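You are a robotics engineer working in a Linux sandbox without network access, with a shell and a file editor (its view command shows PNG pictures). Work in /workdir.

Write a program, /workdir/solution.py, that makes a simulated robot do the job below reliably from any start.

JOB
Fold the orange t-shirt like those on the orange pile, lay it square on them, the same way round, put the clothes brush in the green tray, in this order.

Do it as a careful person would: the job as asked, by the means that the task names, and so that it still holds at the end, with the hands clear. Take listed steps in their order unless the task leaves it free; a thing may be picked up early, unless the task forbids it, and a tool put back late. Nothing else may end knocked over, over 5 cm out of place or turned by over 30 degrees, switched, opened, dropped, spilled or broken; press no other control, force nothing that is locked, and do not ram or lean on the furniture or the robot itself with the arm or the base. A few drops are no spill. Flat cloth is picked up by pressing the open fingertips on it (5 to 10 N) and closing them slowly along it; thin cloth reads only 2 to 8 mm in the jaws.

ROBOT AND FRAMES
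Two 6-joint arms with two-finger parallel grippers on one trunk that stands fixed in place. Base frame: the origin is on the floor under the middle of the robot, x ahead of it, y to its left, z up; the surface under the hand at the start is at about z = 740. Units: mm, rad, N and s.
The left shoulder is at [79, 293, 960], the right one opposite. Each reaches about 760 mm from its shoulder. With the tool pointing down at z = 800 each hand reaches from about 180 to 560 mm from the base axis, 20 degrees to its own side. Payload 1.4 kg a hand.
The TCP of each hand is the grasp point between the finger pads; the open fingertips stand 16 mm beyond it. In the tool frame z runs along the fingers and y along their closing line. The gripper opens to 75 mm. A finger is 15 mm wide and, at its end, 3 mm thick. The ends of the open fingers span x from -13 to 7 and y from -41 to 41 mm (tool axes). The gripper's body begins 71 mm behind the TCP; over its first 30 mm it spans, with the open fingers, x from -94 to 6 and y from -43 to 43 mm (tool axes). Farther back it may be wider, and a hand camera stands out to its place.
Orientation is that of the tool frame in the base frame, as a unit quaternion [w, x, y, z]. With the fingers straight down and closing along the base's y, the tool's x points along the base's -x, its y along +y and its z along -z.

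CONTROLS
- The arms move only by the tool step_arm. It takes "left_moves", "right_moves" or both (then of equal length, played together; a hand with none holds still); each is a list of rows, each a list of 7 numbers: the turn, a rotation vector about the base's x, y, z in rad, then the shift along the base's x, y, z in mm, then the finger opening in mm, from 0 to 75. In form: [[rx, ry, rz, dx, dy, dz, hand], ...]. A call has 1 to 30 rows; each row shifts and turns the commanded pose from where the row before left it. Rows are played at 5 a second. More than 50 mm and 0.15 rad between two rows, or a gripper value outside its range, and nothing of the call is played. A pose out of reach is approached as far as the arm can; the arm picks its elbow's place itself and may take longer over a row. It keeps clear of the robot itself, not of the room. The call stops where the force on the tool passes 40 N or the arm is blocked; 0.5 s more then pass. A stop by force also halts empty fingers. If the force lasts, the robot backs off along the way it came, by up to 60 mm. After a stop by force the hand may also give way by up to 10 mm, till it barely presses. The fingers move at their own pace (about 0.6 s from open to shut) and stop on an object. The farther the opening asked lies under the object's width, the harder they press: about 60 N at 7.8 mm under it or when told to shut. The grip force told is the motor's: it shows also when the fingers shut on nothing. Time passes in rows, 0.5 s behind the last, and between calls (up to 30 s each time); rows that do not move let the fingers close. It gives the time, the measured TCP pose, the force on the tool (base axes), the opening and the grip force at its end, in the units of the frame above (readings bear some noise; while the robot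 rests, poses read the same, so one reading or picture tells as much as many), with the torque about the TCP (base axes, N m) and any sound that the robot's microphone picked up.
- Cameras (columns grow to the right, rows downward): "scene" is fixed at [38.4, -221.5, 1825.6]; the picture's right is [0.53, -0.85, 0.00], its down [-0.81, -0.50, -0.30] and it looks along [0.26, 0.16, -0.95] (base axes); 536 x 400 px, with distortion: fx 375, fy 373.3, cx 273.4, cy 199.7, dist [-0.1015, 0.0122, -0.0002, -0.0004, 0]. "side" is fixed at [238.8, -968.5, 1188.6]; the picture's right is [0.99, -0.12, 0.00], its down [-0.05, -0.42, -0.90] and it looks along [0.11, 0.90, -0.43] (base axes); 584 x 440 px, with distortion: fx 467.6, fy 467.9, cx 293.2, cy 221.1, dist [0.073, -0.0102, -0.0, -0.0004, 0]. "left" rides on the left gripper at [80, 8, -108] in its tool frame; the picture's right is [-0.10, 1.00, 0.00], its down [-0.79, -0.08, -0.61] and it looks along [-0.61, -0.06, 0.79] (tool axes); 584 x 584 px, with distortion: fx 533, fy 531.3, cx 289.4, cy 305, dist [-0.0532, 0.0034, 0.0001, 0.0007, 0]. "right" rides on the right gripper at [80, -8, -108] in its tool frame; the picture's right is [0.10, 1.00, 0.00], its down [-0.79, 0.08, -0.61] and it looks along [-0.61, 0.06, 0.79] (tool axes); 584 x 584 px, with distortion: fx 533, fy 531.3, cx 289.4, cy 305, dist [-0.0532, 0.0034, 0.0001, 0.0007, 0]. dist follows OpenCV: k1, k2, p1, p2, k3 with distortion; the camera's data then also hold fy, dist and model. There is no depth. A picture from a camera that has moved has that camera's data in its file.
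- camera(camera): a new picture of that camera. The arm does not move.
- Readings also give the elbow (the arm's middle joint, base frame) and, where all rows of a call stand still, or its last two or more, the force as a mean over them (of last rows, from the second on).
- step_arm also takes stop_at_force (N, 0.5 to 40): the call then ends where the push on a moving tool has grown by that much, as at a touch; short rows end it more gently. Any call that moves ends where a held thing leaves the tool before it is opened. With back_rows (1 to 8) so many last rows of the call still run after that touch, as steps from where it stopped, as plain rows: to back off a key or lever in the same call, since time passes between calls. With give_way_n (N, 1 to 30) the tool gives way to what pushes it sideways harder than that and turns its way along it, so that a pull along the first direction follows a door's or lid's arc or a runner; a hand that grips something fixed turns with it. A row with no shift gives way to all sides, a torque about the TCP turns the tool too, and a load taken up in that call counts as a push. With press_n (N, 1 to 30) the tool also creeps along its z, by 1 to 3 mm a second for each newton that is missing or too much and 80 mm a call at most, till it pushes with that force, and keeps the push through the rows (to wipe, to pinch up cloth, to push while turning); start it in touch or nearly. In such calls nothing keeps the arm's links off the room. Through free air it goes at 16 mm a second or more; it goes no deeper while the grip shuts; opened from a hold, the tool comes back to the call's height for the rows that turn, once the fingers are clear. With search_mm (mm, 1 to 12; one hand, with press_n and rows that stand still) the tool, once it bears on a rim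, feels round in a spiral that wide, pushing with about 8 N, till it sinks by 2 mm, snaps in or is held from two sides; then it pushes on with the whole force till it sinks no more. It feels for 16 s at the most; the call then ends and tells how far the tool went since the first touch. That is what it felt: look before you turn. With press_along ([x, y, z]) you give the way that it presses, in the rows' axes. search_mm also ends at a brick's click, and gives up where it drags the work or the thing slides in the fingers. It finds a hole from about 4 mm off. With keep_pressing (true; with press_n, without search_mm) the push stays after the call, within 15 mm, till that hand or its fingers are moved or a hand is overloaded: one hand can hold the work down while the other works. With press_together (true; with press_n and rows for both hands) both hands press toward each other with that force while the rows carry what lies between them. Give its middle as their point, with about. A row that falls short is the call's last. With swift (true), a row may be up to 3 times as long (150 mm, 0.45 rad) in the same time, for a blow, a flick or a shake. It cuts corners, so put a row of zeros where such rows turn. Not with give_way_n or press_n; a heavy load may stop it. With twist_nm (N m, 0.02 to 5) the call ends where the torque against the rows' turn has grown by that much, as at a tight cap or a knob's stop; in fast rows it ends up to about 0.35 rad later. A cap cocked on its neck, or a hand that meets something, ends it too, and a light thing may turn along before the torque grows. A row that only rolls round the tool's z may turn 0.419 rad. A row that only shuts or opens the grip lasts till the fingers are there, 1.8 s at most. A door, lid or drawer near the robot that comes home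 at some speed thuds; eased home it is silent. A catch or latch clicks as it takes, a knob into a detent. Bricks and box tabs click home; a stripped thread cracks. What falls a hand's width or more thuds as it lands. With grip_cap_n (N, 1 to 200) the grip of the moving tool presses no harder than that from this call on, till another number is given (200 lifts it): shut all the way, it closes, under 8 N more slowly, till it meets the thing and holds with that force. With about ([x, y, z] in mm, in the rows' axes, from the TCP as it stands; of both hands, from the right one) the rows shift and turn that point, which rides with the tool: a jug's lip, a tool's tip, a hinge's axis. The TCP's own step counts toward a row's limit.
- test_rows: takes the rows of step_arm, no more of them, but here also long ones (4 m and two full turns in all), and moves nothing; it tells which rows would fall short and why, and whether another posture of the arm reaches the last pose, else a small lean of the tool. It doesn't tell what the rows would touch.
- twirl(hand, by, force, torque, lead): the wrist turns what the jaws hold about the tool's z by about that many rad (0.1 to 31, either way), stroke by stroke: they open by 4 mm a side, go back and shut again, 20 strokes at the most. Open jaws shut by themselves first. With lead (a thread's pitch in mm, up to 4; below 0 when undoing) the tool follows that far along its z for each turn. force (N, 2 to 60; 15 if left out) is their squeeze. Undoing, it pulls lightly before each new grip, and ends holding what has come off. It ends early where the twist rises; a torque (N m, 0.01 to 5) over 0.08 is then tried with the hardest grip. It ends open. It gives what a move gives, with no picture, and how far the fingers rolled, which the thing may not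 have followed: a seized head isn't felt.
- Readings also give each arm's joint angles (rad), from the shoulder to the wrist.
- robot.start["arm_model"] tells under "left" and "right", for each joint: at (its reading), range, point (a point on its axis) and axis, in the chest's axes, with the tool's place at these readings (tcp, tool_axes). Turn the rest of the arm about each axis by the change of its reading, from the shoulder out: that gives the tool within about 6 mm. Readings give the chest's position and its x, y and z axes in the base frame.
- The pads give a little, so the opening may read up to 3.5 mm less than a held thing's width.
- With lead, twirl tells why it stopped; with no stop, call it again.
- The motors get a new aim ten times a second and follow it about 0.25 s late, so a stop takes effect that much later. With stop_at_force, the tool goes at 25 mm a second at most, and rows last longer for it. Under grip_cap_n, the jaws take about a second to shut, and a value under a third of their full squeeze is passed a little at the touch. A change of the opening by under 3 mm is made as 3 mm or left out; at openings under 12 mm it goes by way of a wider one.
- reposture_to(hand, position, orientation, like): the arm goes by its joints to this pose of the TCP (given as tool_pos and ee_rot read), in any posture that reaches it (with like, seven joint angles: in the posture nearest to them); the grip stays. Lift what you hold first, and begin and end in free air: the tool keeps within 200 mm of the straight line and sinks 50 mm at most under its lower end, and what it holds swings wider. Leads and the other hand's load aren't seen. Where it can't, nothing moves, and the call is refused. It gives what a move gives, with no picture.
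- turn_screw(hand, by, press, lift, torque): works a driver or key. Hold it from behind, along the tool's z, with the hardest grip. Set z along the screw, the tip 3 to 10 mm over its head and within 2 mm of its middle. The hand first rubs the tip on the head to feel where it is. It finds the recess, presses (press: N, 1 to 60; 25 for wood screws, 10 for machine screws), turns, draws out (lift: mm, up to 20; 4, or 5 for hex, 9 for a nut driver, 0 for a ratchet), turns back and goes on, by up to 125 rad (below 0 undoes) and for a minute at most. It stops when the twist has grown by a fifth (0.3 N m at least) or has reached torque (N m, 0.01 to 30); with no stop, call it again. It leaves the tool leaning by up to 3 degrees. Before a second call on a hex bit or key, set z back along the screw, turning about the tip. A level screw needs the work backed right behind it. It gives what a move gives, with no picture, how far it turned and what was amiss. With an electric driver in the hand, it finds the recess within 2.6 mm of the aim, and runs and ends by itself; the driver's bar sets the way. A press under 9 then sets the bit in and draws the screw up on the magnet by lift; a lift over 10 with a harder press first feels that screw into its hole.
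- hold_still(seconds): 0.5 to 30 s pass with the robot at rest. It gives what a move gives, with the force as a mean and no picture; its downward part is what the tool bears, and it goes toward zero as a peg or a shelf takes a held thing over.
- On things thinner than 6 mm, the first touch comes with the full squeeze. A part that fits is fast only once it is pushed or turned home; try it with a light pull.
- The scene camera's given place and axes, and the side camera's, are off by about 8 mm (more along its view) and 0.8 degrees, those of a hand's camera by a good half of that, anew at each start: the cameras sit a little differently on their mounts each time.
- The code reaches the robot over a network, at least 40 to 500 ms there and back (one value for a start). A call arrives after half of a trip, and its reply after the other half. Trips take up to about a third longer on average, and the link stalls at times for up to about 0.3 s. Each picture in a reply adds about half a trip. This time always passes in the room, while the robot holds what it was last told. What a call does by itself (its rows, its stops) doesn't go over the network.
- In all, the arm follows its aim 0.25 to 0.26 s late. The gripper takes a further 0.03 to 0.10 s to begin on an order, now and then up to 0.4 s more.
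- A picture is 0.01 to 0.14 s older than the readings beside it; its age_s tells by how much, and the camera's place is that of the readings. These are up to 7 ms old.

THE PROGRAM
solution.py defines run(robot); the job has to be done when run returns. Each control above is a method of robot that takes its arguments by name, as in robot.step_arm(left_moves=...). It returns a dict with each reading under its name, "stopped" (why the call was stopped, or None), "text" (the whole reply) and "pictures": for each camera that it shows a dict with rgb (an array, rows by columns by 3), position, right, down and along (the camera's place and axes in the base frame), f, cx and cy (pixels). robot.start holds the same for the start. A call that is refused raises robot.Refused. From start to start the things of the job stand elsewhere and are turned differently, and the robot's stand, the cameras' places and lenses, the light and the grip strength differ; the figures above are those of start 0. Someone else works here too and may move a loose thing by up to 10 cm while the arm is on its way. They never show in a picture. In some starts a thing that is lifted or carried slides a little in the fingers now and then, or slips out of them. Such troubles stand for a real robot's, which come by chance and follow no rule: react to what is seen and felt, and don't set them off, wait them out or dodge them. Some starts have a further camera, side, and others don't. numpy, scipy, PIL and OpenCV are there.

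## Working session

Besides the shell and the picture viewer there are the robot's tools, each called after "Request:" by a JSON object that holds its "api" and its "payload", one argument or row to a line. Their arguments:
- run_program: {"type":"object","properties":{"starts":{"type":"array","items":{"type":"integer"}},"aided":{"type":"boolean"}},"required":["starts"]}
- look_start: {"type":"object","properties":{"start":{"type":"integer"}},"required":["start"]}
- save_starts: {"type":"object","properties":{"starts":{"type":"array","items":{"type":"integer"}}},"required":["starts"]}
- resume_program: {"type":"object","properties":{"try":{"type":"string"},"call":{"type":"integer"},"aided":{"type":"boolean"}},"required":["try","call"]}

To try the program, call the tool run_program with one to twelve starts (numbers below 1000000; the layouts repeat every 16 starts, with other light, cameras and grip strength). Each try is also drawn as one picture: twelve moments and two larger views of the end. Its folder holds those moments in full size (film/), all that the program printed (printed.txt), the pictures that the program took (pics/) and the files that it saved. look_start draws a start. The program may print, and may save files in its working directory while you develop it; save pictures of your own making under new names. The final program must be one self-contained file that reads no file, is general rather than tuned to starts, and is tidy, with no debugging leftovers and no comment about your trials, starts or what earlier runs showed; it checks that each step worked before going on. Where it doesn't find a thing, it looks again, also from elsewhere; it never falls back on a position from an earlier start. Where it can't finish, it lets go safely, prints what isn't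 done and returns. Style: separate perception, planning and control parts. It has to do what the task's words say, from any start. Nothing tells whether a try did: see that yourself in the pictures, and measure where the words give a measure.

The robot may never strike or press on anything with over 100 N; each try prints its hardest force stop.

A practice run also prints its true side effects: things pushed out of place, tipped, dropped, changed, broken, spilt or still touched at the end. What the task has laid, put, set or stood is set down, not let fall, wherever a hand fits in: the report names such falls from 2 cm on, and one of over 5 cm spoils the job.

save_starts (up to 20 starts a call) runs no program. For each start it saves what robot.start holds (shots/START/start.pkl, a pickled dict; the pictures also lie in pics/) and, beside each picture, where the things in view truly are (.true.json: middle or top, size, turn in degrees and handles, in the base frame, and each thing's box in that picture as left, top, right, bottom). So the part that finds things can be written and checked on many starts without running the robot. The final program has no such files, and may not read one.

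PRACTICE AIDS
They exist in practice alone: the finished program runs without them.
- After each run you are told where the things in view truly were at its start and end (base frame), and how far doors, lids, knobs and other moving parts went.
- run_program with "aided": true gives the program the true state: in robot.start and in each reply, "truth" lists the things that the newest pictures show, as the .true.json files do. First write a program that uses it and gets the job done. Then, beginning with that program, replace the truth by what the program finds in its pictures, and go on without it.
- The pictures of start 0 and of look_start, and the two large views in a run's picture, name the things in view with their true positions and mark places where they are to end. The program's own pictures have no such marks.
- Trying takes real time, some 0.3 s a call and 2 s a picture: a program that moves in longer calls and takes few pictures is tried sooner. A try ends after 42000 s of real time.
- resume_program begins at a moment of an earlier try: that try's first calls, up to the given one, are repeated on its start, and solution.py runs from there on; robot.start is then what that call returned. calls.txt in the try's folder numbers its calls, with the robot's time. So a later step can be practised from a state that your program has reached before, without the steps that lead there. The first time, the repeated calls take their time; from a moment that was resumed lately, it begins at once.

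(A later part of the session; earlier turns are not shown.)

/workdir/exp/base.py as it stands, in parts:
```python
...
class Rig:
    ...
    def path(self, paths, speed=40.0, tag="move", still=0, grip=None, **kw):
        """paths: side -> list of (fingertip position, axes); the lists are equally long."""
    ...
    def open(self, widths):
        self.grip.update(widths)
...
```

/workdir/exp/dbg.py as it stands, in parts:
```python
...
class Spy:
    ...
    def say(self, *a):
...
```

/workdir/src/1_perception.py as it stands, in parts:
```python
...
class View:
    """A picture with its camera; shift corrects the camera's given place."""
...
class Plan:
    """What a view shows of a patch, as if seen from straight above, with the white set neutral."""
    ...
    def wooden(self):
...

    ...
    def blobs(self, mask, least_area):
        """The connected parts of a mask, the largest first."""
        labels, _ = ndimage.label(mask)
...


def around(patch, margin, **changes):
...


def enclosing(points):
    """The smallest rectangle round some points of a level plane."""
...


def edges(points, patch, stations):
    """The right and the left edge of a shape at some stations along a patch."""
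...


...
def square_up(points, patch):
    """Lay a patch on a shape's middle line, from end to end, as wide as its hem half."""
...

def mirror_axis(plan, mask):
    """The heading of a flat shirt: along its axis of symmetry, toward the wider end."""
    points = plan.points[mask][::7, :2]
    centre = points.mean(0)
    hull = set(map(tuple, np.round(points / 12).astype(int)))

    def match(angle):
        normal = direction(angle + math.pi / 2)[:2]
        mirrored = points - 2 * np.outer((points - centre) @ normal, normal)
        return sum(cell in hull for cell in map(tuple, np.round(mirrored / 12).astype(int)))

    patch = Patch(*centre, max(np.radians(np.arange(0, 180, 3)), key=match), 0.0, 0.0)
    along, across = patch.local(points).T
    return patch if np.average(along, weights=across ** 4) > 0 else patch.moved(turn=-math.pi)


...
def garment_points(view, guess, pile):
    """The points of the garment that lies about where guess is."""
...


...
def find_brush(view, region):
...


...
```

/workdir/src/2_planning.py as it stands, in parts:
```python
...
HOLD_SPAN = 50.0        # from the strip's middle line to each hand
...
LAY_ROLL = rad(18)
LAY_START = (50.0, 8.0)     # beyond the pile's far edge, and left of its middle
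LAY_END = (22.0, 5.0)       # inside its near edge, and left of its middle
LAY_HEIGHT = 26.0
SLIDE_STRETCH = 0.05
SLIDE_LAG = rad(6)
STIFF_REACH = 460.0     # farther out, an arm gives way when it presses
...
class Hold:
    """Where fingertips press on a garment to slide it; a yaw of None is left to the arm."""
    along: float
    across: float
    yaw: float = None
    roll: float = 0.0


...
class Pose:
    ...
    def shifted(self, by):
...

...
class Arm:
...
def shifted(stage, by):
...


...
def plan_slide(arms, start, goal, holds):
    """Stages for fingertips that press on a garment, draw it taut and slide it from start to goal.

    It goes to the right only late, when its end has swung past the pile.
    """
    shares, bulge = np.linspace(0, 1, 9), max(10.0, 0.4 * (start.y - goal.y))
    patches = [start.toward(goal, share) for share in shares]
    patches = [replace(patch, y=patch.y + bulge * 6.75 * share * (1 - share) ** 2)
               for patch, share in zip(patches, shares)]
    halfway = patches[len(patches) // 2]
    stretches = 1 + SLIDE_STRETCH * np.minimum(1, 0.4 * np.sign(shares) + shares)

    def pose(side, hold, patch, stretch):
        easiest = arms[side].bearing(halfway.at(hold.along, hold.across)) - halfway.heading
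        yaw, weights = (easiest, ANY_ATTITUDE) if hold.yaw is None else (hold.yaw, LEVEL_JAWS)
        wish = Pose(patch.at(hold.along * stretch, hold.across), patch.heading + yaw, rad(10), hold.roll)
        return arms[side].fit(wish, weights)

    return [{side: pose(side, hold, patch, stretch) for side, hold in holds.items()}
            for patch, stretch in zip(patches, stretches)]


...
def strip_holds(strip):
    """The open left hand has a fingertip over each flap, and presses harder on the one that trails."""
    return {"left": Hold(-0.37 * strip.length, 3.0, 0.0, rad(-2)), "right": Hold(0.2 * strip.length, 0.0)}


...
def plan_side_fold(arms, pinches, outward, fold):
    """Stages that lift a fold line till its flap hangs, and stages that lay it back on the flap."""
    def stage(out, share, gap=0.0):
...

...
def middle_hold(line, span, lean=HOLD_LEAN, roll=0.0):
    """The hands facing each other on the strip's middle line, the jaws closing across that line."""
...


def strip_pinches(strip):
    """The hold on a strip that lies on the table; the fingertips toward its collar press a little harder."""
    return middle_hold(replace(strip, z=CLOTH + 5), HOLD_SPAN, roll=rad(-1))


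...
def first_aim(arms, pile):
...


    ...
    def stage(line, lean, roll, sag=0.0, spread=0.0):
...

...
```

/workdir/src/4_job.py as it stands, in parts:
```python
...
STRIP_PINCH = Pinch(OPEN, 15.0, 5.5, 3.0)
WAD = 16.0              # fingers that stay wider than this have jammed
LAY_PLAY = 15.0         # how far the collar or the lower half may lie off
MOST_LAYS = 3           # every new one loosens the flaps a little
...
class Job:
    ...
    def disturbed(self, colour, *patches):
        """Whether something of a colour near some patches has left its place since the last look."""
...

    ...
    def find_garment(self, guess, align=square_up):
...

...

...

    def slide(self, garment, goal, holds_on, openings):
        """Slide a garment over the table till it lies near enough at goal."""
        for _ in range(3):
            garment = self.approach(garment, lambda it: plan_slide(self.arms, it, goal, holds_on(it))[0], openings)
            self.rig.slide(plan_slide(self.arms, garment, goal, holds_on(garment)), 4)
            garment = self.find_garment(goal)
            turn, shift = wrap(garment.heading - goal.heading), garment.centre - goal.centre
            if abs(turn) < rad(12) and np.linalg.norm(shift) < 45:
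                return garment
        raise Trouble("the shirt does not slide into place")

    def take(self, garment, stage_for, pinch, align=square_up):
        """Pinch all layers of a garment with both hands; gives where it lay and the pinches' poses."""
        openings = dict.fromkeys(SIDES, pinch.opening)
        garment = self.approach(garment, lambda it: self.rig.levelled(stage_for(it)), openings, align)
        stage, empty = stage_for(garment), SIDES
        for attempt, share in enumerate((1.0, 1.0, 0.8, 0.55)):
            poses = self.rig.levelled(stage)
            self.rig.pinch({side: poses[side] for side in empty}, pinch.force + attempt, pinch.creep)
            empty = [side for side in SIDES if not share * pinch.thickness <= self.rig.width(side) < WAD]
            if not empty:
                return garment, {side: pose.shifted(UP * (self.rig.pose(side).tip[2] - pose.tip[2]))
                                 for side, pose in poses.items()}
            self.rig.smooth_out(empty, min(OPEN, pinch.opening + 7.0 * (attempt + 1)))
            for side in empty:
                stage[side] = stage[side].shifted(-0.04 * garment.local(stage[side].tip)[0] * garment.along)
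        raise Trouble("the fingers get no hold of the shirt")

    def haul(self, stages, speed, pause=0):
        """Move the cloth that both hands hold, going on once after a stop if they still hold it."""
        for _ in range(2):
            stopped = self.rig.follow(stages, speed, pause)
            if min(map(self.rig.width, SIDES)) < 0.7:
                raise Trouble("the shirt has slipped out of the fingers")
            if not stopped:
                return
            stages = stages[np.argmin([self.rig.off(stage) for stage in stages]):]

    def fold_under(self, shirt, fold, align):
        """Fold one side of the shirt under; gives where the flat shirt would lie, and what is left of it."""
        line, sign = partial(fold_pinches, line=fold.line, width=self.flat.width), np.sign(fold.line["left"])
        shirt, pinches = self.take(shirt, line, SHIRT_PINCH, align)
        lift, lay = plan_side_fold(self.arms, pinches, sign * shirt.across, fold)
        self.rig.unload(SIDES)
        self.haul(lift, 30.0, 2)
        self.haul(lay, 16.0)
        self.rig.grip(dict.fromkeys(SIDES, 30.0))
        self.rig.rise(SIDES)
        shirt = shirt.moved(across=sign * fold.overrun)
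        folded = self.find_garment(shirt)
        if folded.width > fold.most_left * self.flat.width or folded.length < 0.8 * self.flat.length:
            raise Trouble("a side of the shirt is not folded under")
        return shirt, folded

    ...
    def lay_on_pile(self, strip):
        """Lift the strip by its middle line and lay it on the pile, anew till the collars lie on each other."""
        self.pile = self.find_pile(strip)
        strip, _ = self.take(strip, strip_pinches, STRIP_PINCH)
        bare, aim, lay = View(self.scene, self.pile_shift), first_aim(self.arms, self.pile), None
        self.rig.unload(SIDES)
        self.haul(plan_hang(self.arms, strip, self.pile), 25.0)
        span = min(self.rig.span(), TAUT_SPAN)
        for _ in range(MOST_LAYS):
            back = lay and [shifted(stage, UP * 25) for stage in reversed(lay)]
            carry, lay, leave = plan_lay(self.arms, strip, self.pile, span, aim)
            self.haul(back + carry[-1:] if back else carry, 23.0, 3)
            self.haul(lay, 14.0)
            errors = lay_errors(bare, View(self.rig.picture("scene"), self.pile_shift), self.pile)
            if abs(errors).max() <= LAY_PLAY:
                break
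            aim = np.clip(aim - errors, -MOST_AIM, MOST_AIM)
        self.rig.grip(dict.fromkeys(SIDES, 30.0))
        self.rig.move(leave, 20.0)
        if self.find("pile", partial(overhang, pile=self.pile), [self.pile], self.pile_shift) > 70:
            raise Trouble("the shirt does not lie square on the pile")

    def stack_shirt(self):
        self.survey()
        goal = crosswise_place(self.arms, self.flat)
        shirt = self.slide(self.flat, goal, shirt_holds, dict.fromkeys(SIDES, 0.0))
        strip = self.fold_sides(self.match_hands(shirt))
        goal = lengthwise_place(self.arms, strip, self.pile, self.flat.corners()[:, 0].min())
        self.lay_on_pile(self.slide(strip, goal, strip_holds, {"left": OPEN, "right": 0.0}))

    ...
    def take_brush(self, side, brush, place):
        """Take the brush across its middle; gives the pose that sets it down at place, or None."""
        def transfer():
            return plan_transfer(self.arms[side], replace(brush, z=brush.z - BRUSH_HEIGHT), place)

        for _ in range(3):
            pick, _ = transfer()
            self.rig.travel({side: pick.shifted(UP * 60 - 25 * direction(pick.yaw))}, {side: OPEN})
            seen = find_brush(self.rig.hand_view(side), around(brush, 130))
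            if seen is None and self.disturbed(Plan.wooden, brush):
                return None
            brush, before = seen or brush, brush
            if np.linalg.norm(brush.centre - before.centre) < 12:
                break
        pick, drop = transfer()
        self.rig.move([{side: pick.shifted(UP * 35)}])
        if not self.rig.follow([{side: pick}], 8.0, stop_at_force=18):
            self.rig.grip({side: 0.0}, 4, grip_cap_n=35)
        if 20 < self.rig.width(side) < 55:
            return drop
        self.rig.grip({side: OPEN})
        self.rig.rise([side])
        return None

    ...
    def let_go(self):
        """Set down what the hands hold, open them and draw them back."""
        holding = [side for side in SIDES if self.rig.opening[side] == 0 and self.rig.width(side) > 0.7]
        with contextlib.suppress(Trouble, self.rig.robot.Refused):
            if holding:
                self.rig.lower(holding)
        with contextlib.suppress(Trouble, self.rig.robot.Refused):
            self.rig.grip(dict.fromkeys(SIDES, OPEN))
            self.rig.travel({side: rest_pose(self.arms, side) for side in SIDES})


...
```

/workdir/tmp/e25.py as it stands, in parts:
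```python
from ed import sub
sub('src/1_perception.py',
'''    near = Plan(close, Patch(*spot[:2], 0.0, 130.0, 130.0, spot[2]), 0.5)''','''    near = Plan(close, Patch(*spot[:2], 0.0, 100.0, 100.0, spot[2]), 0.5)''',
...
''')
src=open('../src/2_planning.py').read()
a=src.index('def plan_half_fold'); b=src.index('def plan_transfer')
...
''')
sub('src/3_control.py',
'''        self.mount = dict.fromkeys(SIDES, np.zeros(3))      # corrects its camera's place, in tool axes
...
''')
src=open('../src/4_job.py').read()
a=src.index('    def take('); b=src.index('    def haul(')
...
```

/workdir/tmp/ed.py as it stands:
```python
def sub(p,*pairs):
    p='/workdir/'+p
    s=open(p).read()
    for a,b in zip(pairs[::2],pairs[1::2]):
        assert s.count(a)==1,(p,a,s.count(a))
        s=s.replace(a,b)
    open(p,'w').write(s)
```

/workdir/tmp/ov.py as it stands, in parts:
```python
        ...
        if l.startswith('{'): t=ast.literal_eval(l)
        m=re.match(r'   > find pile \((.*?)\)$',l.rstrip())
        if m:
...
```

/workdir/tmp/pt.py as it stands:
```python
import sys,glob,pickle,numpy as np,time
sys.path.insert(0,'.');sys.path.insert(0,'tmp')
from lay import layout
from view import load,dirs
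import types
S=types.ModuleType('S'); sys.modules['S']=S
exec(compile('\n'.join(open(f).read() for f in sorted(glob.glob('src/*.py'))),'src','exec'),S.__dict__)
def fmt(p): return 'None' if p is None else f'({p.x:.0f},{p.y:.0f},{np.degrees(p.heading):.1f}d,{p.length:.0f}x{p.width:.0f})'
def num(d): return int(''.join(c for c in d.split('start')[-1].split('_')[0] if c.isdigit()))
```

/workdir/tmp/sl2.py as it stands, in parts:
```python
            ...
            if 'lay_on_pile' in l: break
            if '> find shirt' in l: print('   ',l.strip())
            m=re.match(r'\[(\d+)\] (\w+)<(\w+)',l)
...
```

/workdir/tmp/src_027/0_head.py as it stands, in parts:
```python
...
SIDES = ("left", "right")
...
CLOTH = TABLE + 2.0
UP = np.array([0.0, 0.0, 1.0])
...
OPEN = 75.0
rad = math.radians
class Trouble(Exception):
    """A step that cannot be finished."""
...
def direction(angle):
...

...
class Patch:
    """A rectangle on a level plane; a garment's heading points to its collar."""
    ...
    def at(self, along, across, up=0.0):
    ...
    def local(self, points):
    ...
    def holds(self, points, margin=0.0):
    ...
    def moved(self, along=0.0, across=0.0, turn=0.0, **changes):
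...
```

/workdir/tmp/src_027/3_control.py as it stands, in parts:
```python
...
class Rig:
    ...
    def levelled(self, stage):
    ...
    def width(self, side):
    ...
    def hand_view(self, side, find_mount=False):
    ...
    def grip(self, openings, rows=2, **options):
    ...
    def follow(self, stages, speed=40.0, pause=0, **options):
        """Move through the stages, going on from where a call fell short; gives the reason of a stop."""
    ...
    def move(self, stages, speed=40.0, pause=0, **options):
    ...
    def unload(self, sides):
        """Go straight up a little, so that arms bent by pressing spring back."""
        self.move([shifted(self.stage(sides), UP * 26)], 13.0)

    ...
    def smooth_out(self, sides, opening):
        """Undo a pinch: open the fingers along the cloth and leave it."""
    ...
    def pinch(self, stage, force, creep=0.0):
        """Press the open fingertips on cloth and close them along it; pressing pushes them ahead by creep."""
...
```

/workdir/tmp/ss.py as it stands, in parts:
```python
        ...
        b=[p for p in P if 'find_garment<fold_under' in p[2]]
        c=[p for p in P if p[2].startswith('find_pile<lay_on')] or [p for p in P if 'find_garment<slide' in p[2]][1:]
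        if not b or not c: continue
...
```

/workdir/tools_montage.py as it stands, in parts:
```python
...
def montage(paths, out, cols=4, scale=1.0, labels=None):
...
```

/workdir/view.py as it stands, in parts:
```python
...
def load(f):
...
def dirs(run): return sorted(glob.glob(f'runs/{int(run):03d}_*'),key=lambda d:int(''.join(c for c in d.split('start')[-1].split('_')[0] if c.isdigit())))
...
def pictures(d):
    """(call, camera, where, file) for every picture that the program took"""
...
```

```bash
cd /workdir && python3 - <<'E'
import sys,re
sys.path.insert(0,'tmp')
from pt import *
from view import *
ims=[];lab=[]
for d,k in [('024_start67',101),('024_start68',109),('025_start83',89),('025_start87',93),('025_start99',106),('027_start101',88),('027_start115',111),('029_start115',90)]:
    d='runs/'+d
    f=next(p[3] for p in pictures(d) if p[0]==k)
    L=open(d+'/log.txt').read().split('\n')
    i=next(j for j,l in enumerate(L) if l.startswith(f'[{k}] camera'))
    prev=next(l for l in reversed(L[:i]) if '> find brush' in l)
    v=list(map(float,re.findall(r'-?[\d.]+',prev)))
    P=S.Patch(v[0],v[1],np.radians(v[3]),v[4],v[5],v[2])
    pl=S.Plan(S.View(load(f)),S.around(P,130),2.0)
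    m=pl.wooden()
    bl=pl.blobs(S.ndimage.binary_opening(S.ndimage.binary_closing(m,iterations=2),iterations=2),900)
    inv=S.ndimage.binary_erosion(pl.seen,iterations=4); light=np.maximum(pl.red,pl.green)>.45
    print(d,[(fmt(S.enclosing(pl.points[b])),inv[b].all(),round(light[S.enclosing(pl.points[b]).holds(pl.points,50)&~b].mean(),2)) for b in bl])
    ims.append(cv2.resize(load(f)['rgb'],(290,290)));lab.append(d[5:])
montage(ims,'tmp/a.png',4,1,lab)
E
```

```text
runs/024_start67 [('(468,548,51.3d,112x34)', np.False_, np.float64(0.71))]
runs/024_start68 [('(437,-2,-1.8d,124x38)', np.False_, np.float64(0.74))]
runs/025_start83 [('(471,550,51.8d,110x34)', np.False_, np.float64(0.7))]
runs/025_start87 [('(405,512,45.0d,114x38)', np.False_, np.float64(0.72))]
runs/025_start99 [('(469,488,49.1d,114x36)', np.False_, np.float64(0.73))]
runs/027_start101 [('(404,428,29.5d,124x40)', np.False_, np.float64(0.67))]
runs/027_start115 [('(458,59,-2.7d,135x39)', np.False_, np.float64(0.74))]
runs/029_start115 [('(479,555,51.3d,114x34)', np.False_, np.float64(0.75))]
```

View /workdir/tmp/a.png

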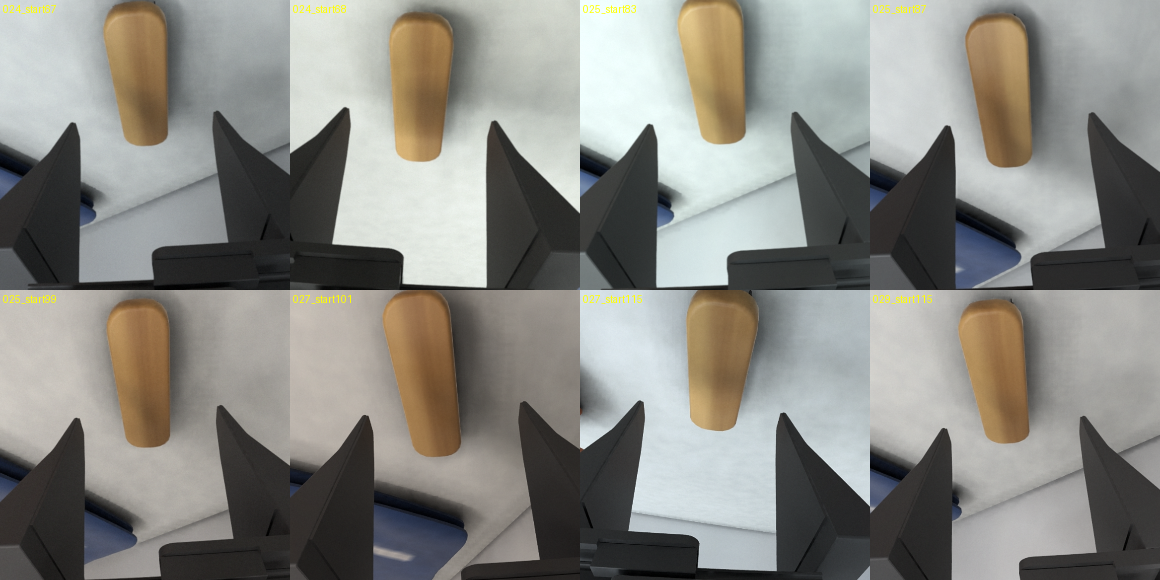

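```bash
cd /workdir && grep -H "STOP=" runs/02[2-9]_*/log.txt | grep -v "pinch<take" | sed 's/; the commanded pose is now the//; s/log.txt://; s/runs\///' | cut -c1-250
```

```text
022_start33/[93] carry_brush<stow_brush t=247.9 cpu=0.0 STOP=stopped in row 7 (left hand): the held thing left the tool  | l25 [443 368 866] [36  0  0] F=[0 0 0] w=0.0
022_start35/[76] haul<lay_on_pile<inspect<stack_shirt t=201.6 cpu=0.0 STOP=stopped in row 8 (left hand): the held thing left the tool  | l11 [561 184 899] [-111   39   15] F=[ 0  0 -1] w=0.0 | r11 [507  86 909] [64 51 -1] F=[ 0 -1 -1] w=5.0
024_start75/[107] carry_brush<stow_brush t=255.7 cpu=0.0 STOP=stopped in row 5 (right hand): the held thing left the tool | r25 [401  -2 865] [0 0 0] F=[-1  0  0] w=0.0
024_start77/[112] carry_brush<stow_brush t=289.2 cpu=0.0 STOP=stopped in row 5 (right hand): the force on the tool changed by as much as was asked; the  | r5 [ 402 -413  768] [0 0 0] F=[ 3 -1 -2] w=37.4
024_start78/[92] carry_brush<stow_brush t=228.8 cpu=0.0 STOP=stopped in row 5 (left hand): the held thing left the tool  | l25 [259 393 864] [91  0  0] F=[ 0  0 -1] w=4.8
025_start84/[100] carry_brush<stow_brush t=278.9 cpu=0.0 STOP=stopped in row 4 (left hand): the held thing left the tool  | l25 [425 390 853] [87  5  0] F=[3 0 1] w=0.0
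025_start99/[100] take_brush<carry_brush<stow_brush t=239.1 cpu=0.0 STOP=stopped in row 5 (left hand): the force on the tool changed by as much as was asked; the c | l5 [469 550 768] [52  5 -1] F=[-6 -3  3] w=75.0
027_start104/[5] travel<touch_print<survey<stack_shirt t=12.6 cpu=0.0 STOP=stopped in row 4 (right hand): the force on the tool passed its limit at 40 N (the reading | r4 [ 348 -304  780] [87  5  0] F=[ 0  1 -1] w=75.0
027_start106/[108] carry_brush<stow_brush t=271.9 cpu=0.0 STOP=stopped in row 4 (right hand): the held thing left the tool | r25 [380   7 859] [0 0 0] F=[ 1  1 -1] w=0.0
029_start118/[100] carry_brush<stow_brush t=256.1 cpu=0.0 STOP=stopped in row 6 (left hand): the held thing left the tool  | l25 [478 363 865] [32  5  0] F=[ 2  0 -1] w=9.0
029_start121/[90] carry_brush<stow_brush t=225.8 cpu=0.0 STOP=stopped in row 6 (left hand): the held thing left the tool  | l25 [449 413 865] [-8  5  0] F=[0 0 0] w=0.0
029_start121/[100] carry_brush<stow_brush t=244.4 cpu=0.0 STOP=stopped in row 1 (left hand): the held thing left the tool  | l5 [434   6 788] [0 5 0] F=[ 7 -6 -1] w=0.0
029_start131/[85] hang<unload<lay_on_pile<inspect<stack_shirt t=226.6 cpu=0.0 STOP=stopped in row 2 (right hand): the held thing left the tool | l2 [542 195 754] [-113   28   -2] F=[ 0  0 -1] w=6.5 | r2 [478 104 756] [61 34  3] F=[1 0 0] w=0.0
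029_start151/[111] take_brush<carry_brush<stow_brush t=254.1 cpu=0.0 STOP=stopped in row 4 (right hand): the force on the tool passed its limit at 45 N (the reading | r8 [ 270 -725  805] [ 1 -2 -1] F=[ 0  1 15] w=74.9
```

```bash
cd /workdir && grep -n "^\[6[89]\]\|^\[7[0-8]\]" runs/022_start35/log.txt | cut -c1-330 | sed 's/; the commanded pose is now the//'; grep -c . runs/02[0-1]_*/log.txt | head -3; grep -H "STOP=.*left the tool" runs/01[4-9]_*/log.txt runs/02[016]_*/log.txt runs/023_*/log.txt | grep -v "pinch<\|carry_brush" | sed 's/; the commanded pose is now the//; s/log.txt://; s/runs\///' | cut -c1-260 | head -20
```

```text
113:[68] hang<pinch<take<lay_on_pile<inspect<stack_sh t=176.9 cpu=0.1 | l1 [559 174 753] [-115   21    1] F=[5 2 2] w=74.9 | r1 [501  82 755] [64 33  1] F=[ 3 -1  8] w=74.9
114:[69] pinch<take<lay_on_pile<inspect<stack_shirt t=187.1 cpu=0.0 | l19 [547 185 741] [-113   19   -2] F=[ 4  5 16] w=4.3 | r19 [515  96 752] [66 37 -1] F=[-7 -9 17] w=6.1
115:[70] grip<smooth_out<take<lay_on_pile<inspect<sta t=189.4 cpu=0.0 | l6 [578 177 745] [-112   19    4] F=[9 1 8] w=74.2
116:[71] hang<unload<smooth_out<take<lay_on_pile<insp t=190.5 cpu=0.0 | l2 [558 178 763] [-115   20    1] F=[10 -1 -2] w=74.9
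117:[72] hang<pinch<take<lay_on_pile<inspect<stack_sh t=191.4 cpu=0.0 | l1 [556 174 759] [-115   21    1] F=[-6  5  8] w=74.9
118:[73] pinch<take<lay_on_pile<inspect<stack_shirt t=193.4 cpu=0.0 STOP=stopped in row 6 (left hand): the held thing left the tool  | l19 [566 169 758] [-114   23    4] F=[1 2 3] w=54.7
119:[74] pinch<take<lay_on_pile<inspect<stack_shirt t=197.5 cpu=0.0 | l13 [563 167 752] [-114   24    4] F=[ 4  5 18] w=51.5
120:[75] hang<unload<lay_on_pile<inspect<stack_shirt t=198.9 cpu=0.3 | l2 [559 165 765] [-114   25    3] F=[-5  3  3] w=51.5 | r2 [511  93 770] [66 36 -1] F=[ 3  1 -6] w=6.1
121:[76] haul<lay_on_pile<inspect<stack_shirt t=201.6 cpu=0.0 STOP=stopped in row 8 (left hand): the held thing left the tool  | l11 [561 184 899] [-111   39   15] F=[ 0  0 -1] w=0.0 | r11 [507  86 909] [64 51 -1] F=[ 0 -1 -1] w=5.0
122:[77] lower<let_go t=208.6 cpu=0.0 | r20 [509  88 760] [65 48 -1] F=[-3 -3  6] w=5.0
123:[78] grip<let_go t=210.1 cpu=0.0 | l2 [561 184 899] [-111   39   15] F=[0 0 0] w=74.5 | r2 [510  90 760] [65 48 -1] F=[1 2 5] w=74.9
runs/020_start0/log.txt:191
runs/020_start1/log.txt:188
runs/020_start10/log.txt:188
021_start1/[76] lay_on_pile<stack_shirt<main t=235.6 cpu=0.0 STOP=stopped in row 12 (left hand): the held thing left the tool | l19 [492  98 750] [-113   40    3] F=[0 0 4] w=23.9 | r19 [475  63 748] [68 44 -2] F=[0 0 3] w=24.1
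021_start11/[71] lay_on_pile<stack_shirt<main t=185.8 cpu=0.0 STOP=stopped in row 13 (left hand): the held thing left the tool | l18 [493 161 751] [-114   36    3] F=[2 0 3] w=11.8 | r18 [454 101 748] [67 40  0] F=[1 1 2] w=11.5
021_start11/[81] lay_on_pile<stack_shirt<main t=251.7 cpu=0.0 STOP=stopped in row 11 (left hand): the held thing left the tool | l18 [493 154 752] [-113   39    3] F=[1 1 3] w=21.5 | r18 [468 126 749] [68 47 -1] F=[-1  0  2] w=22.2
021_start12/[68] lay_on_pile<stack_shirt<main t=163.4 cpu=0.0 STOP=stopped in row 12 (left hand): the held thing left the tool | l19 [480  61 750] [-116   38    2] F=[0 2 4] w=24.1 | r19 [458  14 749] [65 41 -2] F=[-1  0  2] w=24.5
021_start12/[78] lay_on_pile<stack_shirt<main t=230.2 cpu=0.0 STOP=stopped in row 13 (left hand): the held thing left the tool | l19 [483  58 750] [-114   41    2] F=[1 2 4] w=19.4 | r19 [476  37 749] [66 49 -3] F=[ 0 -1  3] w=18.8
021_start15/[75] lay_on_pile<stack_shirt<main t=262.3 cpu=0.0 STOP=stopped in row 18 (right hand): the held thing left the tool; the commanded pose is now th | l27 [469 -11 751] [-116   39    3] F=[-3  2  2] w=18.3 | r27 [441 -46 755] [66 41 -2] F=[0 0 3] w=18
021_start15/[78] lay_on_pile<stack_shirt<main t=279.9 cpu=0.0 STOP=stopped in row 5 (right hand): the held thing left the tool | l19 [472 -15 751] [-116   42    4] F=[4 2 3] w=59.8 | r19 [451 -35 756] [66 45 -2] F=[-4 -4  4] w=59.6
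021_start15/[79] lay_on_pile<stack_shirt<main t=281.8 cpu=0.0 STOP=stopped in row 2 (right hand): the held thing left the tool | l14 [474 -17 751] [-115   44    4] F=[8 0 4] w=51.2 | r14 [457 -27 757] [67 49 -2] F=[-1 -3  2] w=49.8
021_start15/[80] lay_on_pile<stack_shirt<main t=286.1 cpu=0.0 STOP=stopped in row 8 (right hand): the held thing left the tool | l13 [478 -19 752] [-114   47    4] F=[-1  4  4] w=14.7 | r13 [467 -16 757] [67 53 -2] F=[-2 -5  4] w=12.6
021_start2/[75] lay_on_pile<stack_shirt<main t=232.9 cpu=0.0 STOP=stopped in row 13 (left hand): the held thing left the tool | l18 [471  82 746] [-116   39    2] F=[-2  0  3] w=11.2 | r18 [444  51 755] [65 42 -2] F=[-1  0  2] w=11.4
021_start3/[70] lay_on_pile<stack_shirt<main t=192.0 cpu=0.0 STOP=stopped in row 14 (right hand): the held thing left the tool; the commanded pose is now th | l29 [533 168 749] [-112   35   -1] F=[5 1 4] w=38.9 | r29 [501  84 755] [66 38 -1] F=[-2 -2  3] w=38.
021_start3/[75] lay_on_pile<stack_shirt<main t=240.1 cpu=0.0 STOP=stopped in row 21 (left hand): the held thing left the tool | l27 [526 162 749] [-111   38   -2] F=[8 1 2] w=13.4 | r27 [526  99 759] [66 44 -6] F=[-1 -1  2] w=10.5
021_start3/[78] lay_on_pile<stack_shirt<main t=251.3 cpu=0.0 STOP=stopped in row 12 (left hand): the held thing left the tool | l19 [521 156 750] [-110   41   -3] F=[4 1 3] w=23.1 | r19 [541 109 760] [66 49 -7] F=[-3 -2  3] w=23.1
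021_start6/[77] lay_on_pile<stack_shirt<main t=236.4 cpu=0.0 STOP=stopped in row 12 (left hand): the held thing left the tool | l29 [536 123 749] [-113   34    1] F=[ 3 -1  4] w=44.4 | r29 [513  55 740] [67 43 -1] F=[ 0 -1  3] w=45.1
021_start9/[73] lay_on_pile<stack_shirt<main t=208.0 cpu=0.0 STOP=stopped in row 19 (left hand): the held thing left the tool | l29 [531 179 748] [-112   36   -2] F=[2 2 4] w=23.1 | r29 [510 116 750] [68 42  0] F=[ 0 -1  2] w=23.5
```

```bash
cd /workdir && cat > tmp/bend.py <<'E'
"""bend of the strip after the slide: local middle offset, waist, end widths, angle between halves"""
import sys,re
sys.path.insert(0,'tmp')
from pt import *
from view import pictures
for run in sys.argv[1:]:
  for d in dirs(run):
    L=open(d+'/log.txt').read().split('\n')
    P=[p for p in pictures(d) if p[1]=='scene' and 'find_garment<slide' in p[2]]
    if len(P)<2: continue
    k,c,w,f=P[-1]
    i=next(j for j,l in enumerate(L) if l.startswith(f'[{k}] camera'))
    v=list(map(float,re.findall(r'-?[\d.]+',next(l for l in L[i:] if '> find shirt' in l))))
    pv=list(map(float,re.findall(r'-?[\d.]+',next(l for l in L if '> find pile' in l))))
    g=S.Patch(v[0],v[1],np.radians(v[3]),v[4],v[5]); pile=S.Patch(pv[0],pv[1],np.radians(pv[3]),pv[4],pv[5])
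    pts=S.garment_points(S.View(load(f)),g,pile); g=S.square_up(pts,g)
    st=np.array([-.44,-.25,-.1,0,.1,.25,.38])*g.length
    r,l=S.edges(pts,g,st); m=(r+l)/2
    var=next((x[4:] for x in L if x.startswith('VAR')),'')
    print(run,num(d),f'L{num(d)%16}',f'len {g.length:.0f} mid',' '.join(f'{x:.0f}' for x in m),'| w',' '.join(f'{x:.0f}' for x in l-r),f'| bow {m[2:5].mean()-(m[0]+m[-1])/2:.0f}',var)
E
python3 tmp/bend.py 027 029
```

```text
027 96 L0 len 386 mid -2 2 1 1 1 -0 -0 | w 154 152 150 150 150 156 160 | bow 2 
027 98 L2 len 386 mid -0 1 1 -0 -1 0 0 | w 152 150 150 148 146 150 158 | bow -1 
027 100 L4 len 394 mid -0 -0 2 2 1 -1 -2 | w 152 152 152 148 148 156 166 | bow 2 
027 101 L5 len 380 mid -4 0 1 1 1 -1 -6 | w 152 152 150 150 150 158 160 | bow 6 
027 102 L6 len 404 mid -3 0 -0 -1 -1 2 0 | w 172 170 158 152 148 154 156 | bow 0 
027 105 L9 len 384 mid 1 1 -1 -1 -1 0 3 | w 162 154 146 146 142 144 146 | bow -3 
027 106 L10 len 378 mid -2 0 0 -1 -1 -1 0 | w 156 148 144 142 142 146 152 | bow 0 
027 110 L14 len 388 mid 0 -0 -0 1 -0 -0 -1 | w 156 148 148 146 144 152 154 | bow 1 
027 111 L15 len 386 mid 1 0 -1 -0 -0 1 1 | w 158 152 150 148 148 150 154 | bow -1 
027 115 L3 len 378 mid -3 -1 3 4 3 -2 -6 | w 162 158 150 144 146 148 152 | bow 8 
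027 119 L7 len 384 mid 1 -0 -0 -0 -0 1 -0 | w 156 150 146 146 142 144 150 | bow -1 
029 104 L8 len 378 mid 0 0 -0 -0 -0 -0 1 | w 150 150 150 150 154 162 166 | bow -1 
029 107 L11 len 380 mid 0 -1 -0 -0 -0 -0 1 | w 160 154 146 142 138 146 152 | bow -1 
029 108 L12 len 390 mid -5 1 2 3 2 -1 -4 | w 172 160 154 152 152 158 164 | bow 7 
029 115 L3 len 378 mid -8 0 5 6 5 -3 -12 | w 172 160 146 140 138 140 146 | bow 16 
029 117 L5 len 376 mid -5 1 3 3 2 -1 -3 | w 152 148 148 148 146 152 160 | bow 7 
029 118 L6 len 392 mid -4 0 2 3 2 -2 -4 | w 162 162 162 160 158 158 162 | bow 6 
029 119 L7 len 377 mid -5 0 3 3 2 -1 -4 | w 154 148 146 142 140 146 148 | bow 7 
029 121 L9 len 378 mid -4 0 1 1 2 -1 -2 | w 168 156 150 146 140 142 152 | bow 4 
029 131 L3 len 374 mid -12 -1 9 8 5 -5 -12 | w 200 166 134 132 134 146 152 | bow 19 
029 135 L7 len 370 mid -6 -0 4 3 2 -2 -4 | w 154 154 150 146 144 148 152 | bow 8 
029 147 L3 len 372 mid -17 -1 10 10 5 -5 -13 | w 156 140 130 134 136 148 156 | bow 23 
029 151 L7 len 382 mid -3 0 2 2 1 -0 -2 | w 158 152 148 144 142 148 152 | bow 4 
```

```bash
cd /workdir && grep -n "Hold(" tmp/src_027/2_planning.py; cat tmp/lw.py | head -40; python3 tmp/sl2.py 027:115,105
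```

```text
245:    return {"left": Hold(-0.33 * shirt.length, -0.36 * shirt.width),
246:            "right": Hold(0.36 * shirt.length, 0.32 * shirt.width)}
251:    return {"left": Hold(-0.37 * strip.length, 3.0, 0.0, rad(-2)), "right": Hold(0.25 * strip.length, 0.0)}
from t_plan import *
for i in map(int,sys.argv[1:]):
    st=pickle.load(open(f'shots/{i}/start.pkl','rb'))
    arms={s:S.Arm(st['arm_model'][s],np.array(st['chest position'])) for s in S.SIDES}
    shirt,pile,brush,tray=truth_patches(i); pile=S.replace(pile,z=771,length=186,width=167)
    cw=S.crosswise_place(arms,shirt); strip=S.replace(cw.moved(across=-25),width=152)
    near=shirt.x-shirt.length/2-8
    lw=S.lengthwise_place(arms,strip,pile,near)
    hold=S.middle_hold(lw.moved(turn=-S.SLIDE_LAG),50); f=S.fitted(arms,hold,S.LEVEL_JAWS)
    sl=S.plan_slide(arms,strip,lw,S.strip_holds(strip))
    gaps=[]
    for s in sl:
        a,b=s['left'].tip,s['right'].tip; h=np.arctan2(*(b-a)[[1,0]]); c=a+S.direction(h)*0.37*381*1.03
        p=S.Patch(c[0],c[1],h-0.1*(len(gaps)>0),381,152); C=p.corners()
        gaps.append(min(S.replace(pile,length=199,width=180).distance(np.linspace(C[i],C[j],30)).min() for i,j in((0,2),(2,3))))
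    print(i,'strip',fmt(strip),'->',fmt(lw),att(f),'reach',[round(arms[s].reach(p.tip)) for s,p in hold.items()],'slide end',att(sl[-1]),worst(arms,sl),'gaps',round(min(gaps)),round(gaps[-1]))
== 027 105 9
    > find shirt (488,127,742 -91.7d 384x146)
    59 slide 1 497,272,747 a-92,10,-2 F-4,1,2 | 484,29,749 a-1,14,0 F-7,-6,4 d243
    60 grip 7 497,272,744 a-92,10,-2 F0,0,6 | 484,29,748 a-1,14,0 F2,2,7 d243
    61 grip 3 497,272,744 a-92,10,-2 F0,1,6 | 484,29,748 a-1,14,0 F2,1,6 d243
    62 slide 18 379,189,744 a-21,11,0 F3,3,7 | 609,92,750 a69,43,-17 F-7,-4,5 d250
    63 rise 3 375,185,810 a-21,10,-2 F2,-2,-3 | 605,90,808 a70,42,-16 F6,4,-3 d249
    > find shirt (516,133,742 -23.7d 385x153)
== 027 115 3
    > find shirt (509,201,742 -98.2d 385x144)
    59 slide 1 536,345,747 a-98,10,-4 F-6,-1,2 | 491,104,755 a-1,28,4 F-7,-5,10 d245
    60 grip 7 536,346,741 a-98,10,-4 F0,0,5 | 491,104,756 a-1,28,4 F-3,-3,7 d246
    61 grip 3 536,345,741 a-98,10,-4 F-5,-1,6 | 491,104,756 a-1,28,4 F-4,-4,6 d245
    62 slide 25 389,207,740 a-21,11,-2 F-1,5,9 | 607,106,759 a75,43,-23 F-2,-2,6 d240
    63 rise 3 381,200,806 a-20,10,-4 F-1,1,-2 | 600,101,814 a76,41,-21 F-2,-1,-2 d240
    > find shirt (524,153,742 -26.8d 378x157)
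```

```bash
cd /workdir/tmp && python3 - <<'E'
from ed import sub
sub('src/2_planning.py',
'LAY_START = (50.0, 8.0) ','LAY_START = (50.0, 3.0) ',
'LAY_END = (22.0, 5.0) ','LAY_END = (22.0, 0.0) ',
'SLIDE_STRETCH = 0.05\n','',
'''    along: float
    across: float
    yaw: float = None
''','''    along: float
    across: float
    pull: float         # how far they draw along it on the way, which keeps it taut
    yaw: float = None
''',
'''    stretches = 1 + SLIDE_STRETCH * np.minimum(1, 0.4 * np.sign(shares) + shares)

    def pose(side, hold, patch, stretch):''','''    tautnesses = np.minimum(1, 0.4 * np.sign(shares) + shares)

    def pose(side, hold, patch, tautness):''',
'patch.at(hold.along * stretch, hold.across)','patch.at(hold.along + hold.pull * tautness, hold.across)',
'''    return [{side: pose(side, hold, patch, stretch) for side, hold in holds.items()}
            for patch, stretch in zip(patches, stretches)]''','''    return [{side: pose(side, hold, patch, tautness) for side, hold in holds.items()}
            for patch, tautness in zip(patches, tautnesses)]''',
'''Hold(-0.33 * shirt.length, -0.36 * shirt.width),''','''Hold(-0.33 * shirt.length, -0.36 * shirt.width, -6.5),''',
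'''Hold(0.36 * shirt.length, 0.32 * shirt.width)}''','''Hold(0.36 * shirt.length, 0.32 * shirt.width, 7.0)}''',
'''    return {"left": Hold(-0.37 * strip.length, 3.0, 0.0, rad(-2)), "right": Hold(0.2 * strip.length, 0.0)}''',
'''    return {"left": Hold(-0.37 * strip.length, 3.0, -14.0, 0.0, rad(-2)), "right": Hold(0.22 * strip.length, 0.0, 8.0)}''',
'''    """The hold on a strip that lies on the table; the fingertips toward its collar press a little harder."""
    return middle_hold(replace(strip, z=CLOTH + 5), HOLD_SPAN, roll=rad(-1))''',
'''    """The hold on a lying strip, a little toward its hem, so that this ends up hidden under the shoulders."""
    return middle_hold(strip.moved(along=-5.0, z=CLOTH + 5), HOLD_SPAN, roll=rad(-1))''')
sub('src/1_perception.py',
'''def mirror_axis(plan, mask):''','''def align_to_waist(points, patch):
    """Lay a patch on a strip that may be a little bent, so that its middle lies midway between the edges."""
    patch = square_up(points, patch)
    return patch.moved(across=np.nanmean(edges(points, patch, np.linspace(-40, 40, 9))))


def mirror_axis(plan, mask):''')
sub('src/4_job.py',
'''    def slide(self, garment, goal, holds_on, openings):''','''    def slide(self, garment, goal, holds_on, openings, align=square_up):''',
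'''            garment = self.find_garment(goal)
''','''            garment = self.find_garment(goal, align)
''',
'''        """Pinch all layers of a garment with both hands; gives where it lay and the pinches' poses."""''',
'''        """Pinch all layers of a garment with both hands and lift them a little; gives where it lay and the pinches."""''',
'''            if not empty:
                return garment, {side: pose.shifted(UP * (self.rig.pose(side).tip[2] - pose.tip[2]))
                                 for side, pose in poses.items()}
            self.rig.smooth_out(empty, min(OPEN, pinch.opening + 7.0 * (attempt + 1)))
''','''            wider = min(OPEN, pinch.opening + 7.0 * (attempt + 1))
            if empty:
                self.rig.smooth_out(empty, wider)
            else:
                pinches = {side: pose.shifted(UP * (self.rig.pose(side).tip[2] - pose.tip[2]))
                           for side, pose in poses.items()}
                self.rig.unload(SIDES)
                empty = [side for side in SIDES if self.rig.width(side) < SHUT]
                if not empty:
                    return garment, pinches
                self.rig.grip(dict.fromkeys(empty, wider), 4)
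''',
'''        lift, lay = plan_side_fold(self.arms, pinches, sign * shirt.across, fold)
        self.rig.unload(SIDES)
''','''        lift, lay = plan_side_fold(self.arms, pinches, sign * shirt.across, fold)
''',
'''        strip, _ = self.take(strip, strip_pinches, STRIP_PINCH)
''','''        strip, _ = self.take(strip, strip_pinches, STRIP_PINCH, align_to_waist)
''',
'''first_aim(self.arms, self.pile), None
        self.rig.unload(SIDES)
''','''first_aim(self.arms, self.pile), None
''',
'''min(map(self.rig.width, SIDES)) < 0.7:''','''min(map(self.rig.width, SIDES)) < SHUT:''',
'''self.rig.width(side) > 0.7]''','''self.rig.width(side) > SHUT]''',
'''WAD = 16.0              # fingers that stay wider than this have jammed
''','''SHUT = 0.7              # fingers that close farther than this are empty
WAD = 16.0              # fingers that stay wider than this have jammed
''',
'''strip_holds, {"left": OPEN, "right": 0.0}))''','''strip_holds, {"left": OPEN, "right": 0.0}, align_to_waist))''',
'''pick.shifted(UP * 60 - 25 * direction(pick.yaw))''','''pick.shifted(UP * 70 - 40 * direction(pick.yaw))''',
'''            seen = find_brush(self.rig.hand_view(side), around(brush, 130))
            if seen is None and self.disturbed(Plan.wooden, brush):
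                return None
            brush, before = seen or brush, brush
            if np.linalg.norm(brush.centre - before.centre) < 12:
                break
        pick, drop = transfer()
''','''            brush, before = find_brush(self.rig.hand_view(side), around(brush, 130)), brush
            if brush is None:
                return None
            if np.linalg.norm(brush.centre - before.centre) < 12:
                break
        pick, drop = transfer()
''')
sub('src/3_control.py','''        self.move([shifted(self.stage(sides), UP * 26)], 13.0)''','''        self.follow([shifted(self.stage(sides), UP * 26)], 13.0)''')
E
cd /workdir && grep -n "def vary" -A25 exp/v8.py | head -50
```

```text
1:def vary(sid, spy):
2-    sid = int(abs(spy.start["pictures"]["scene"]["position"][0]) * 10)
3-    Y = (0.4, 1.0, 0.6)
4-    V = {"base": {}, "toward": {"RELIEF": 1.2}, "toward-strict": {"RELIEF": 1.2, "STRAIN": 0.004}, "short-strict": {"RELIEF": 0.4, "STRAIN": 0.002},
5-         "toward-aim": {"RELIEF": 1.2, "aim": 30.0}, "toward-yaw": {"RELIEF": 1.2, "STEADY_LEAN": (1.0, 0.5, 1.0)},
6-         "right10": {"LAY_START": (50.0, 7.0)}, "lean": {"HANG_LEAN": rad(38), "STEADY_LEAN": Y}, "roll0": {"LAY_ROLL": 0.0},
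7-         "over": {"LAY_START": (80.0, 19.0)}, "lean15": {"HANG_LEAN": rad(14)}}
8-    keep = {k: globals()[k] for v in V.values() for k in v if k != "aim"}
9-    def lay_on_pile(self, strip):
10-        self.pile = self.find_pile(strip)
11-        strip, _ = self.take(strip, strip_pinches, STRIP_PINCH)
12-        bare, lay = View(self.scene, self.pile_shift), None
13-        self.rig.unload(SIDES)
14-        far = self.pile.x > 440 and self.pile.y < -325
15-        order = ["toward", "toward-strict", "toward-aim", "toward-yaw", "short-strict", "base"] if far else ["base", "lean", "right10", "roll0", "over", "lean15"]
16-        k = sid % 3
17-        if far: order = order[k:-1] + order[:k] + order[-1:]
18-        elif sid % 2: order = [order[1], order[0]] + order[2:]
19-        for i, name in enumerate(order + order[:1]):
20-            globals().update(keep); globals().update(V[name])
21-            if i == 0:
22-                self.haul(plan_hang(self.arms, strip, self.pile), 25.0)
23-                span = min(self.rig.span(), TAUT_SPAN)
24-            spy.say("   #", name)
25-            back = lay and [shifted(s, UP * 25) for s in lay[::-1]]
26-            carry, lay, leave = plan_lay(self.arms, strip, self.pile, span, np.array([0.0, V[name].get("aim", 10.0)]))
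```

```bash
cd /workdir/tmp && python3 - <<'E'
from ed import sub
s=open('/workdir/src/4_job.py').read()
a=s.index('        stage, empty = stage_for(garment), SIDES'); b=s.index('        raise Trouble("the fingers get no hold')
s=s[:a]+'''        stage, pinches, empty = stage_for(garment), {}, SIDES
        for attempt, share in enumerate((1.0, 1.0, 0.8, 0.55)):
            poses = {side: pose for side, pose in self.rig.levelled(stage).items() if side in empty}
            self.rig.pinch(poses, pinch.force + attempt, pinch.creep)
            for side, pose in poses.items():
                pinches[side] = pose.shifted(UP * (self.rig.pose(side).tip[2] - pose.tip[2]))
            empty = [side for side in empty if not share * pinch.thickness <= self.rig.width(side) < WAD]
            wider = min(OPEN, pinch.opening + 7.0 * (attempt + 1))
            if empty:
                self.rig.smooth_out(empty, wider)
            else:
                self.rig.unload(SIDES)
                empty = [side for side in SIDES if self.rig.width(side) < SHUT]
                if not empty:
                    return garment, pinches
                self.rig.grip(dict.fromkeys(empty, wider), 4)
            for side in empty:
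                stage[side] = stage[side].shifted(-0.04 * garment.local(stage[side].tip)[0] * garment.along)
'''+s[b:]
open('/workdir/src/4_job.py','w').write(s)
E
cd /workdir && cat > exp/v9.py <<'E'
def vary(sid, spy):
    k = int(abs(spy.start["pictures"]["scene"]["position"][0]) * 10) % 2
    pulls = [(-14.0, 8.0), (-21.0, 11.0)][k]
    spy.say("VAR", pulls)
    holds = strip_holds
    def varied(strip):
        h = holds(strip)
        return {"left": replace(h["left"], pull=pulls[0]), "right": replace(h["right"], pull=pulls[1])}
    globals()["strip_holds"] = varied
E
python3 mk2.py exp/dbg.py exp/v9.py && python3 tmp/lw.py 3 9 8 7 4
```

```text
3 strip (507,170,-90.0d,381x152) -> (509,140,-20.0d,381x152) [-116   34    0] [64 34  0] reach [485, 582] slide end [-20  10  -2] [ 73  42 -17] 8 gaps 40 76
9 strip (507,120,-90.0d,381x152) -> (509,90,-20.0d,381x152) [-116   33    0] [64 34  0] reach [499, 549] slide end [-20  10  -2] [69 39 -8] 8 gaps 39 94
8 strip (432,20,-90.0d,381x152) -> (436,20,-20.0d,381x152) [-116   34    0] [64 34  0] reach [462, 448] slide end [-20   0  -2] [67 15 -1] 7 gaps 57 152
7 strip (407,170,-90.0d,381x152) -> (436,125,-20.0d,381x152) [-116   34    0] [64 34  0] reach [419, 520] slide end [-20   0  -2] [79 30 -6] 8 gaps 39 89
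4 strip (507,-30,-90.0d,381x152) -> (509,0,-10.0d,381x152) [-106   34    0] [74 34  0] reach [527, 503] slide end [-10  10  -2] [64 30 -6] 8 gaps 38 160
```

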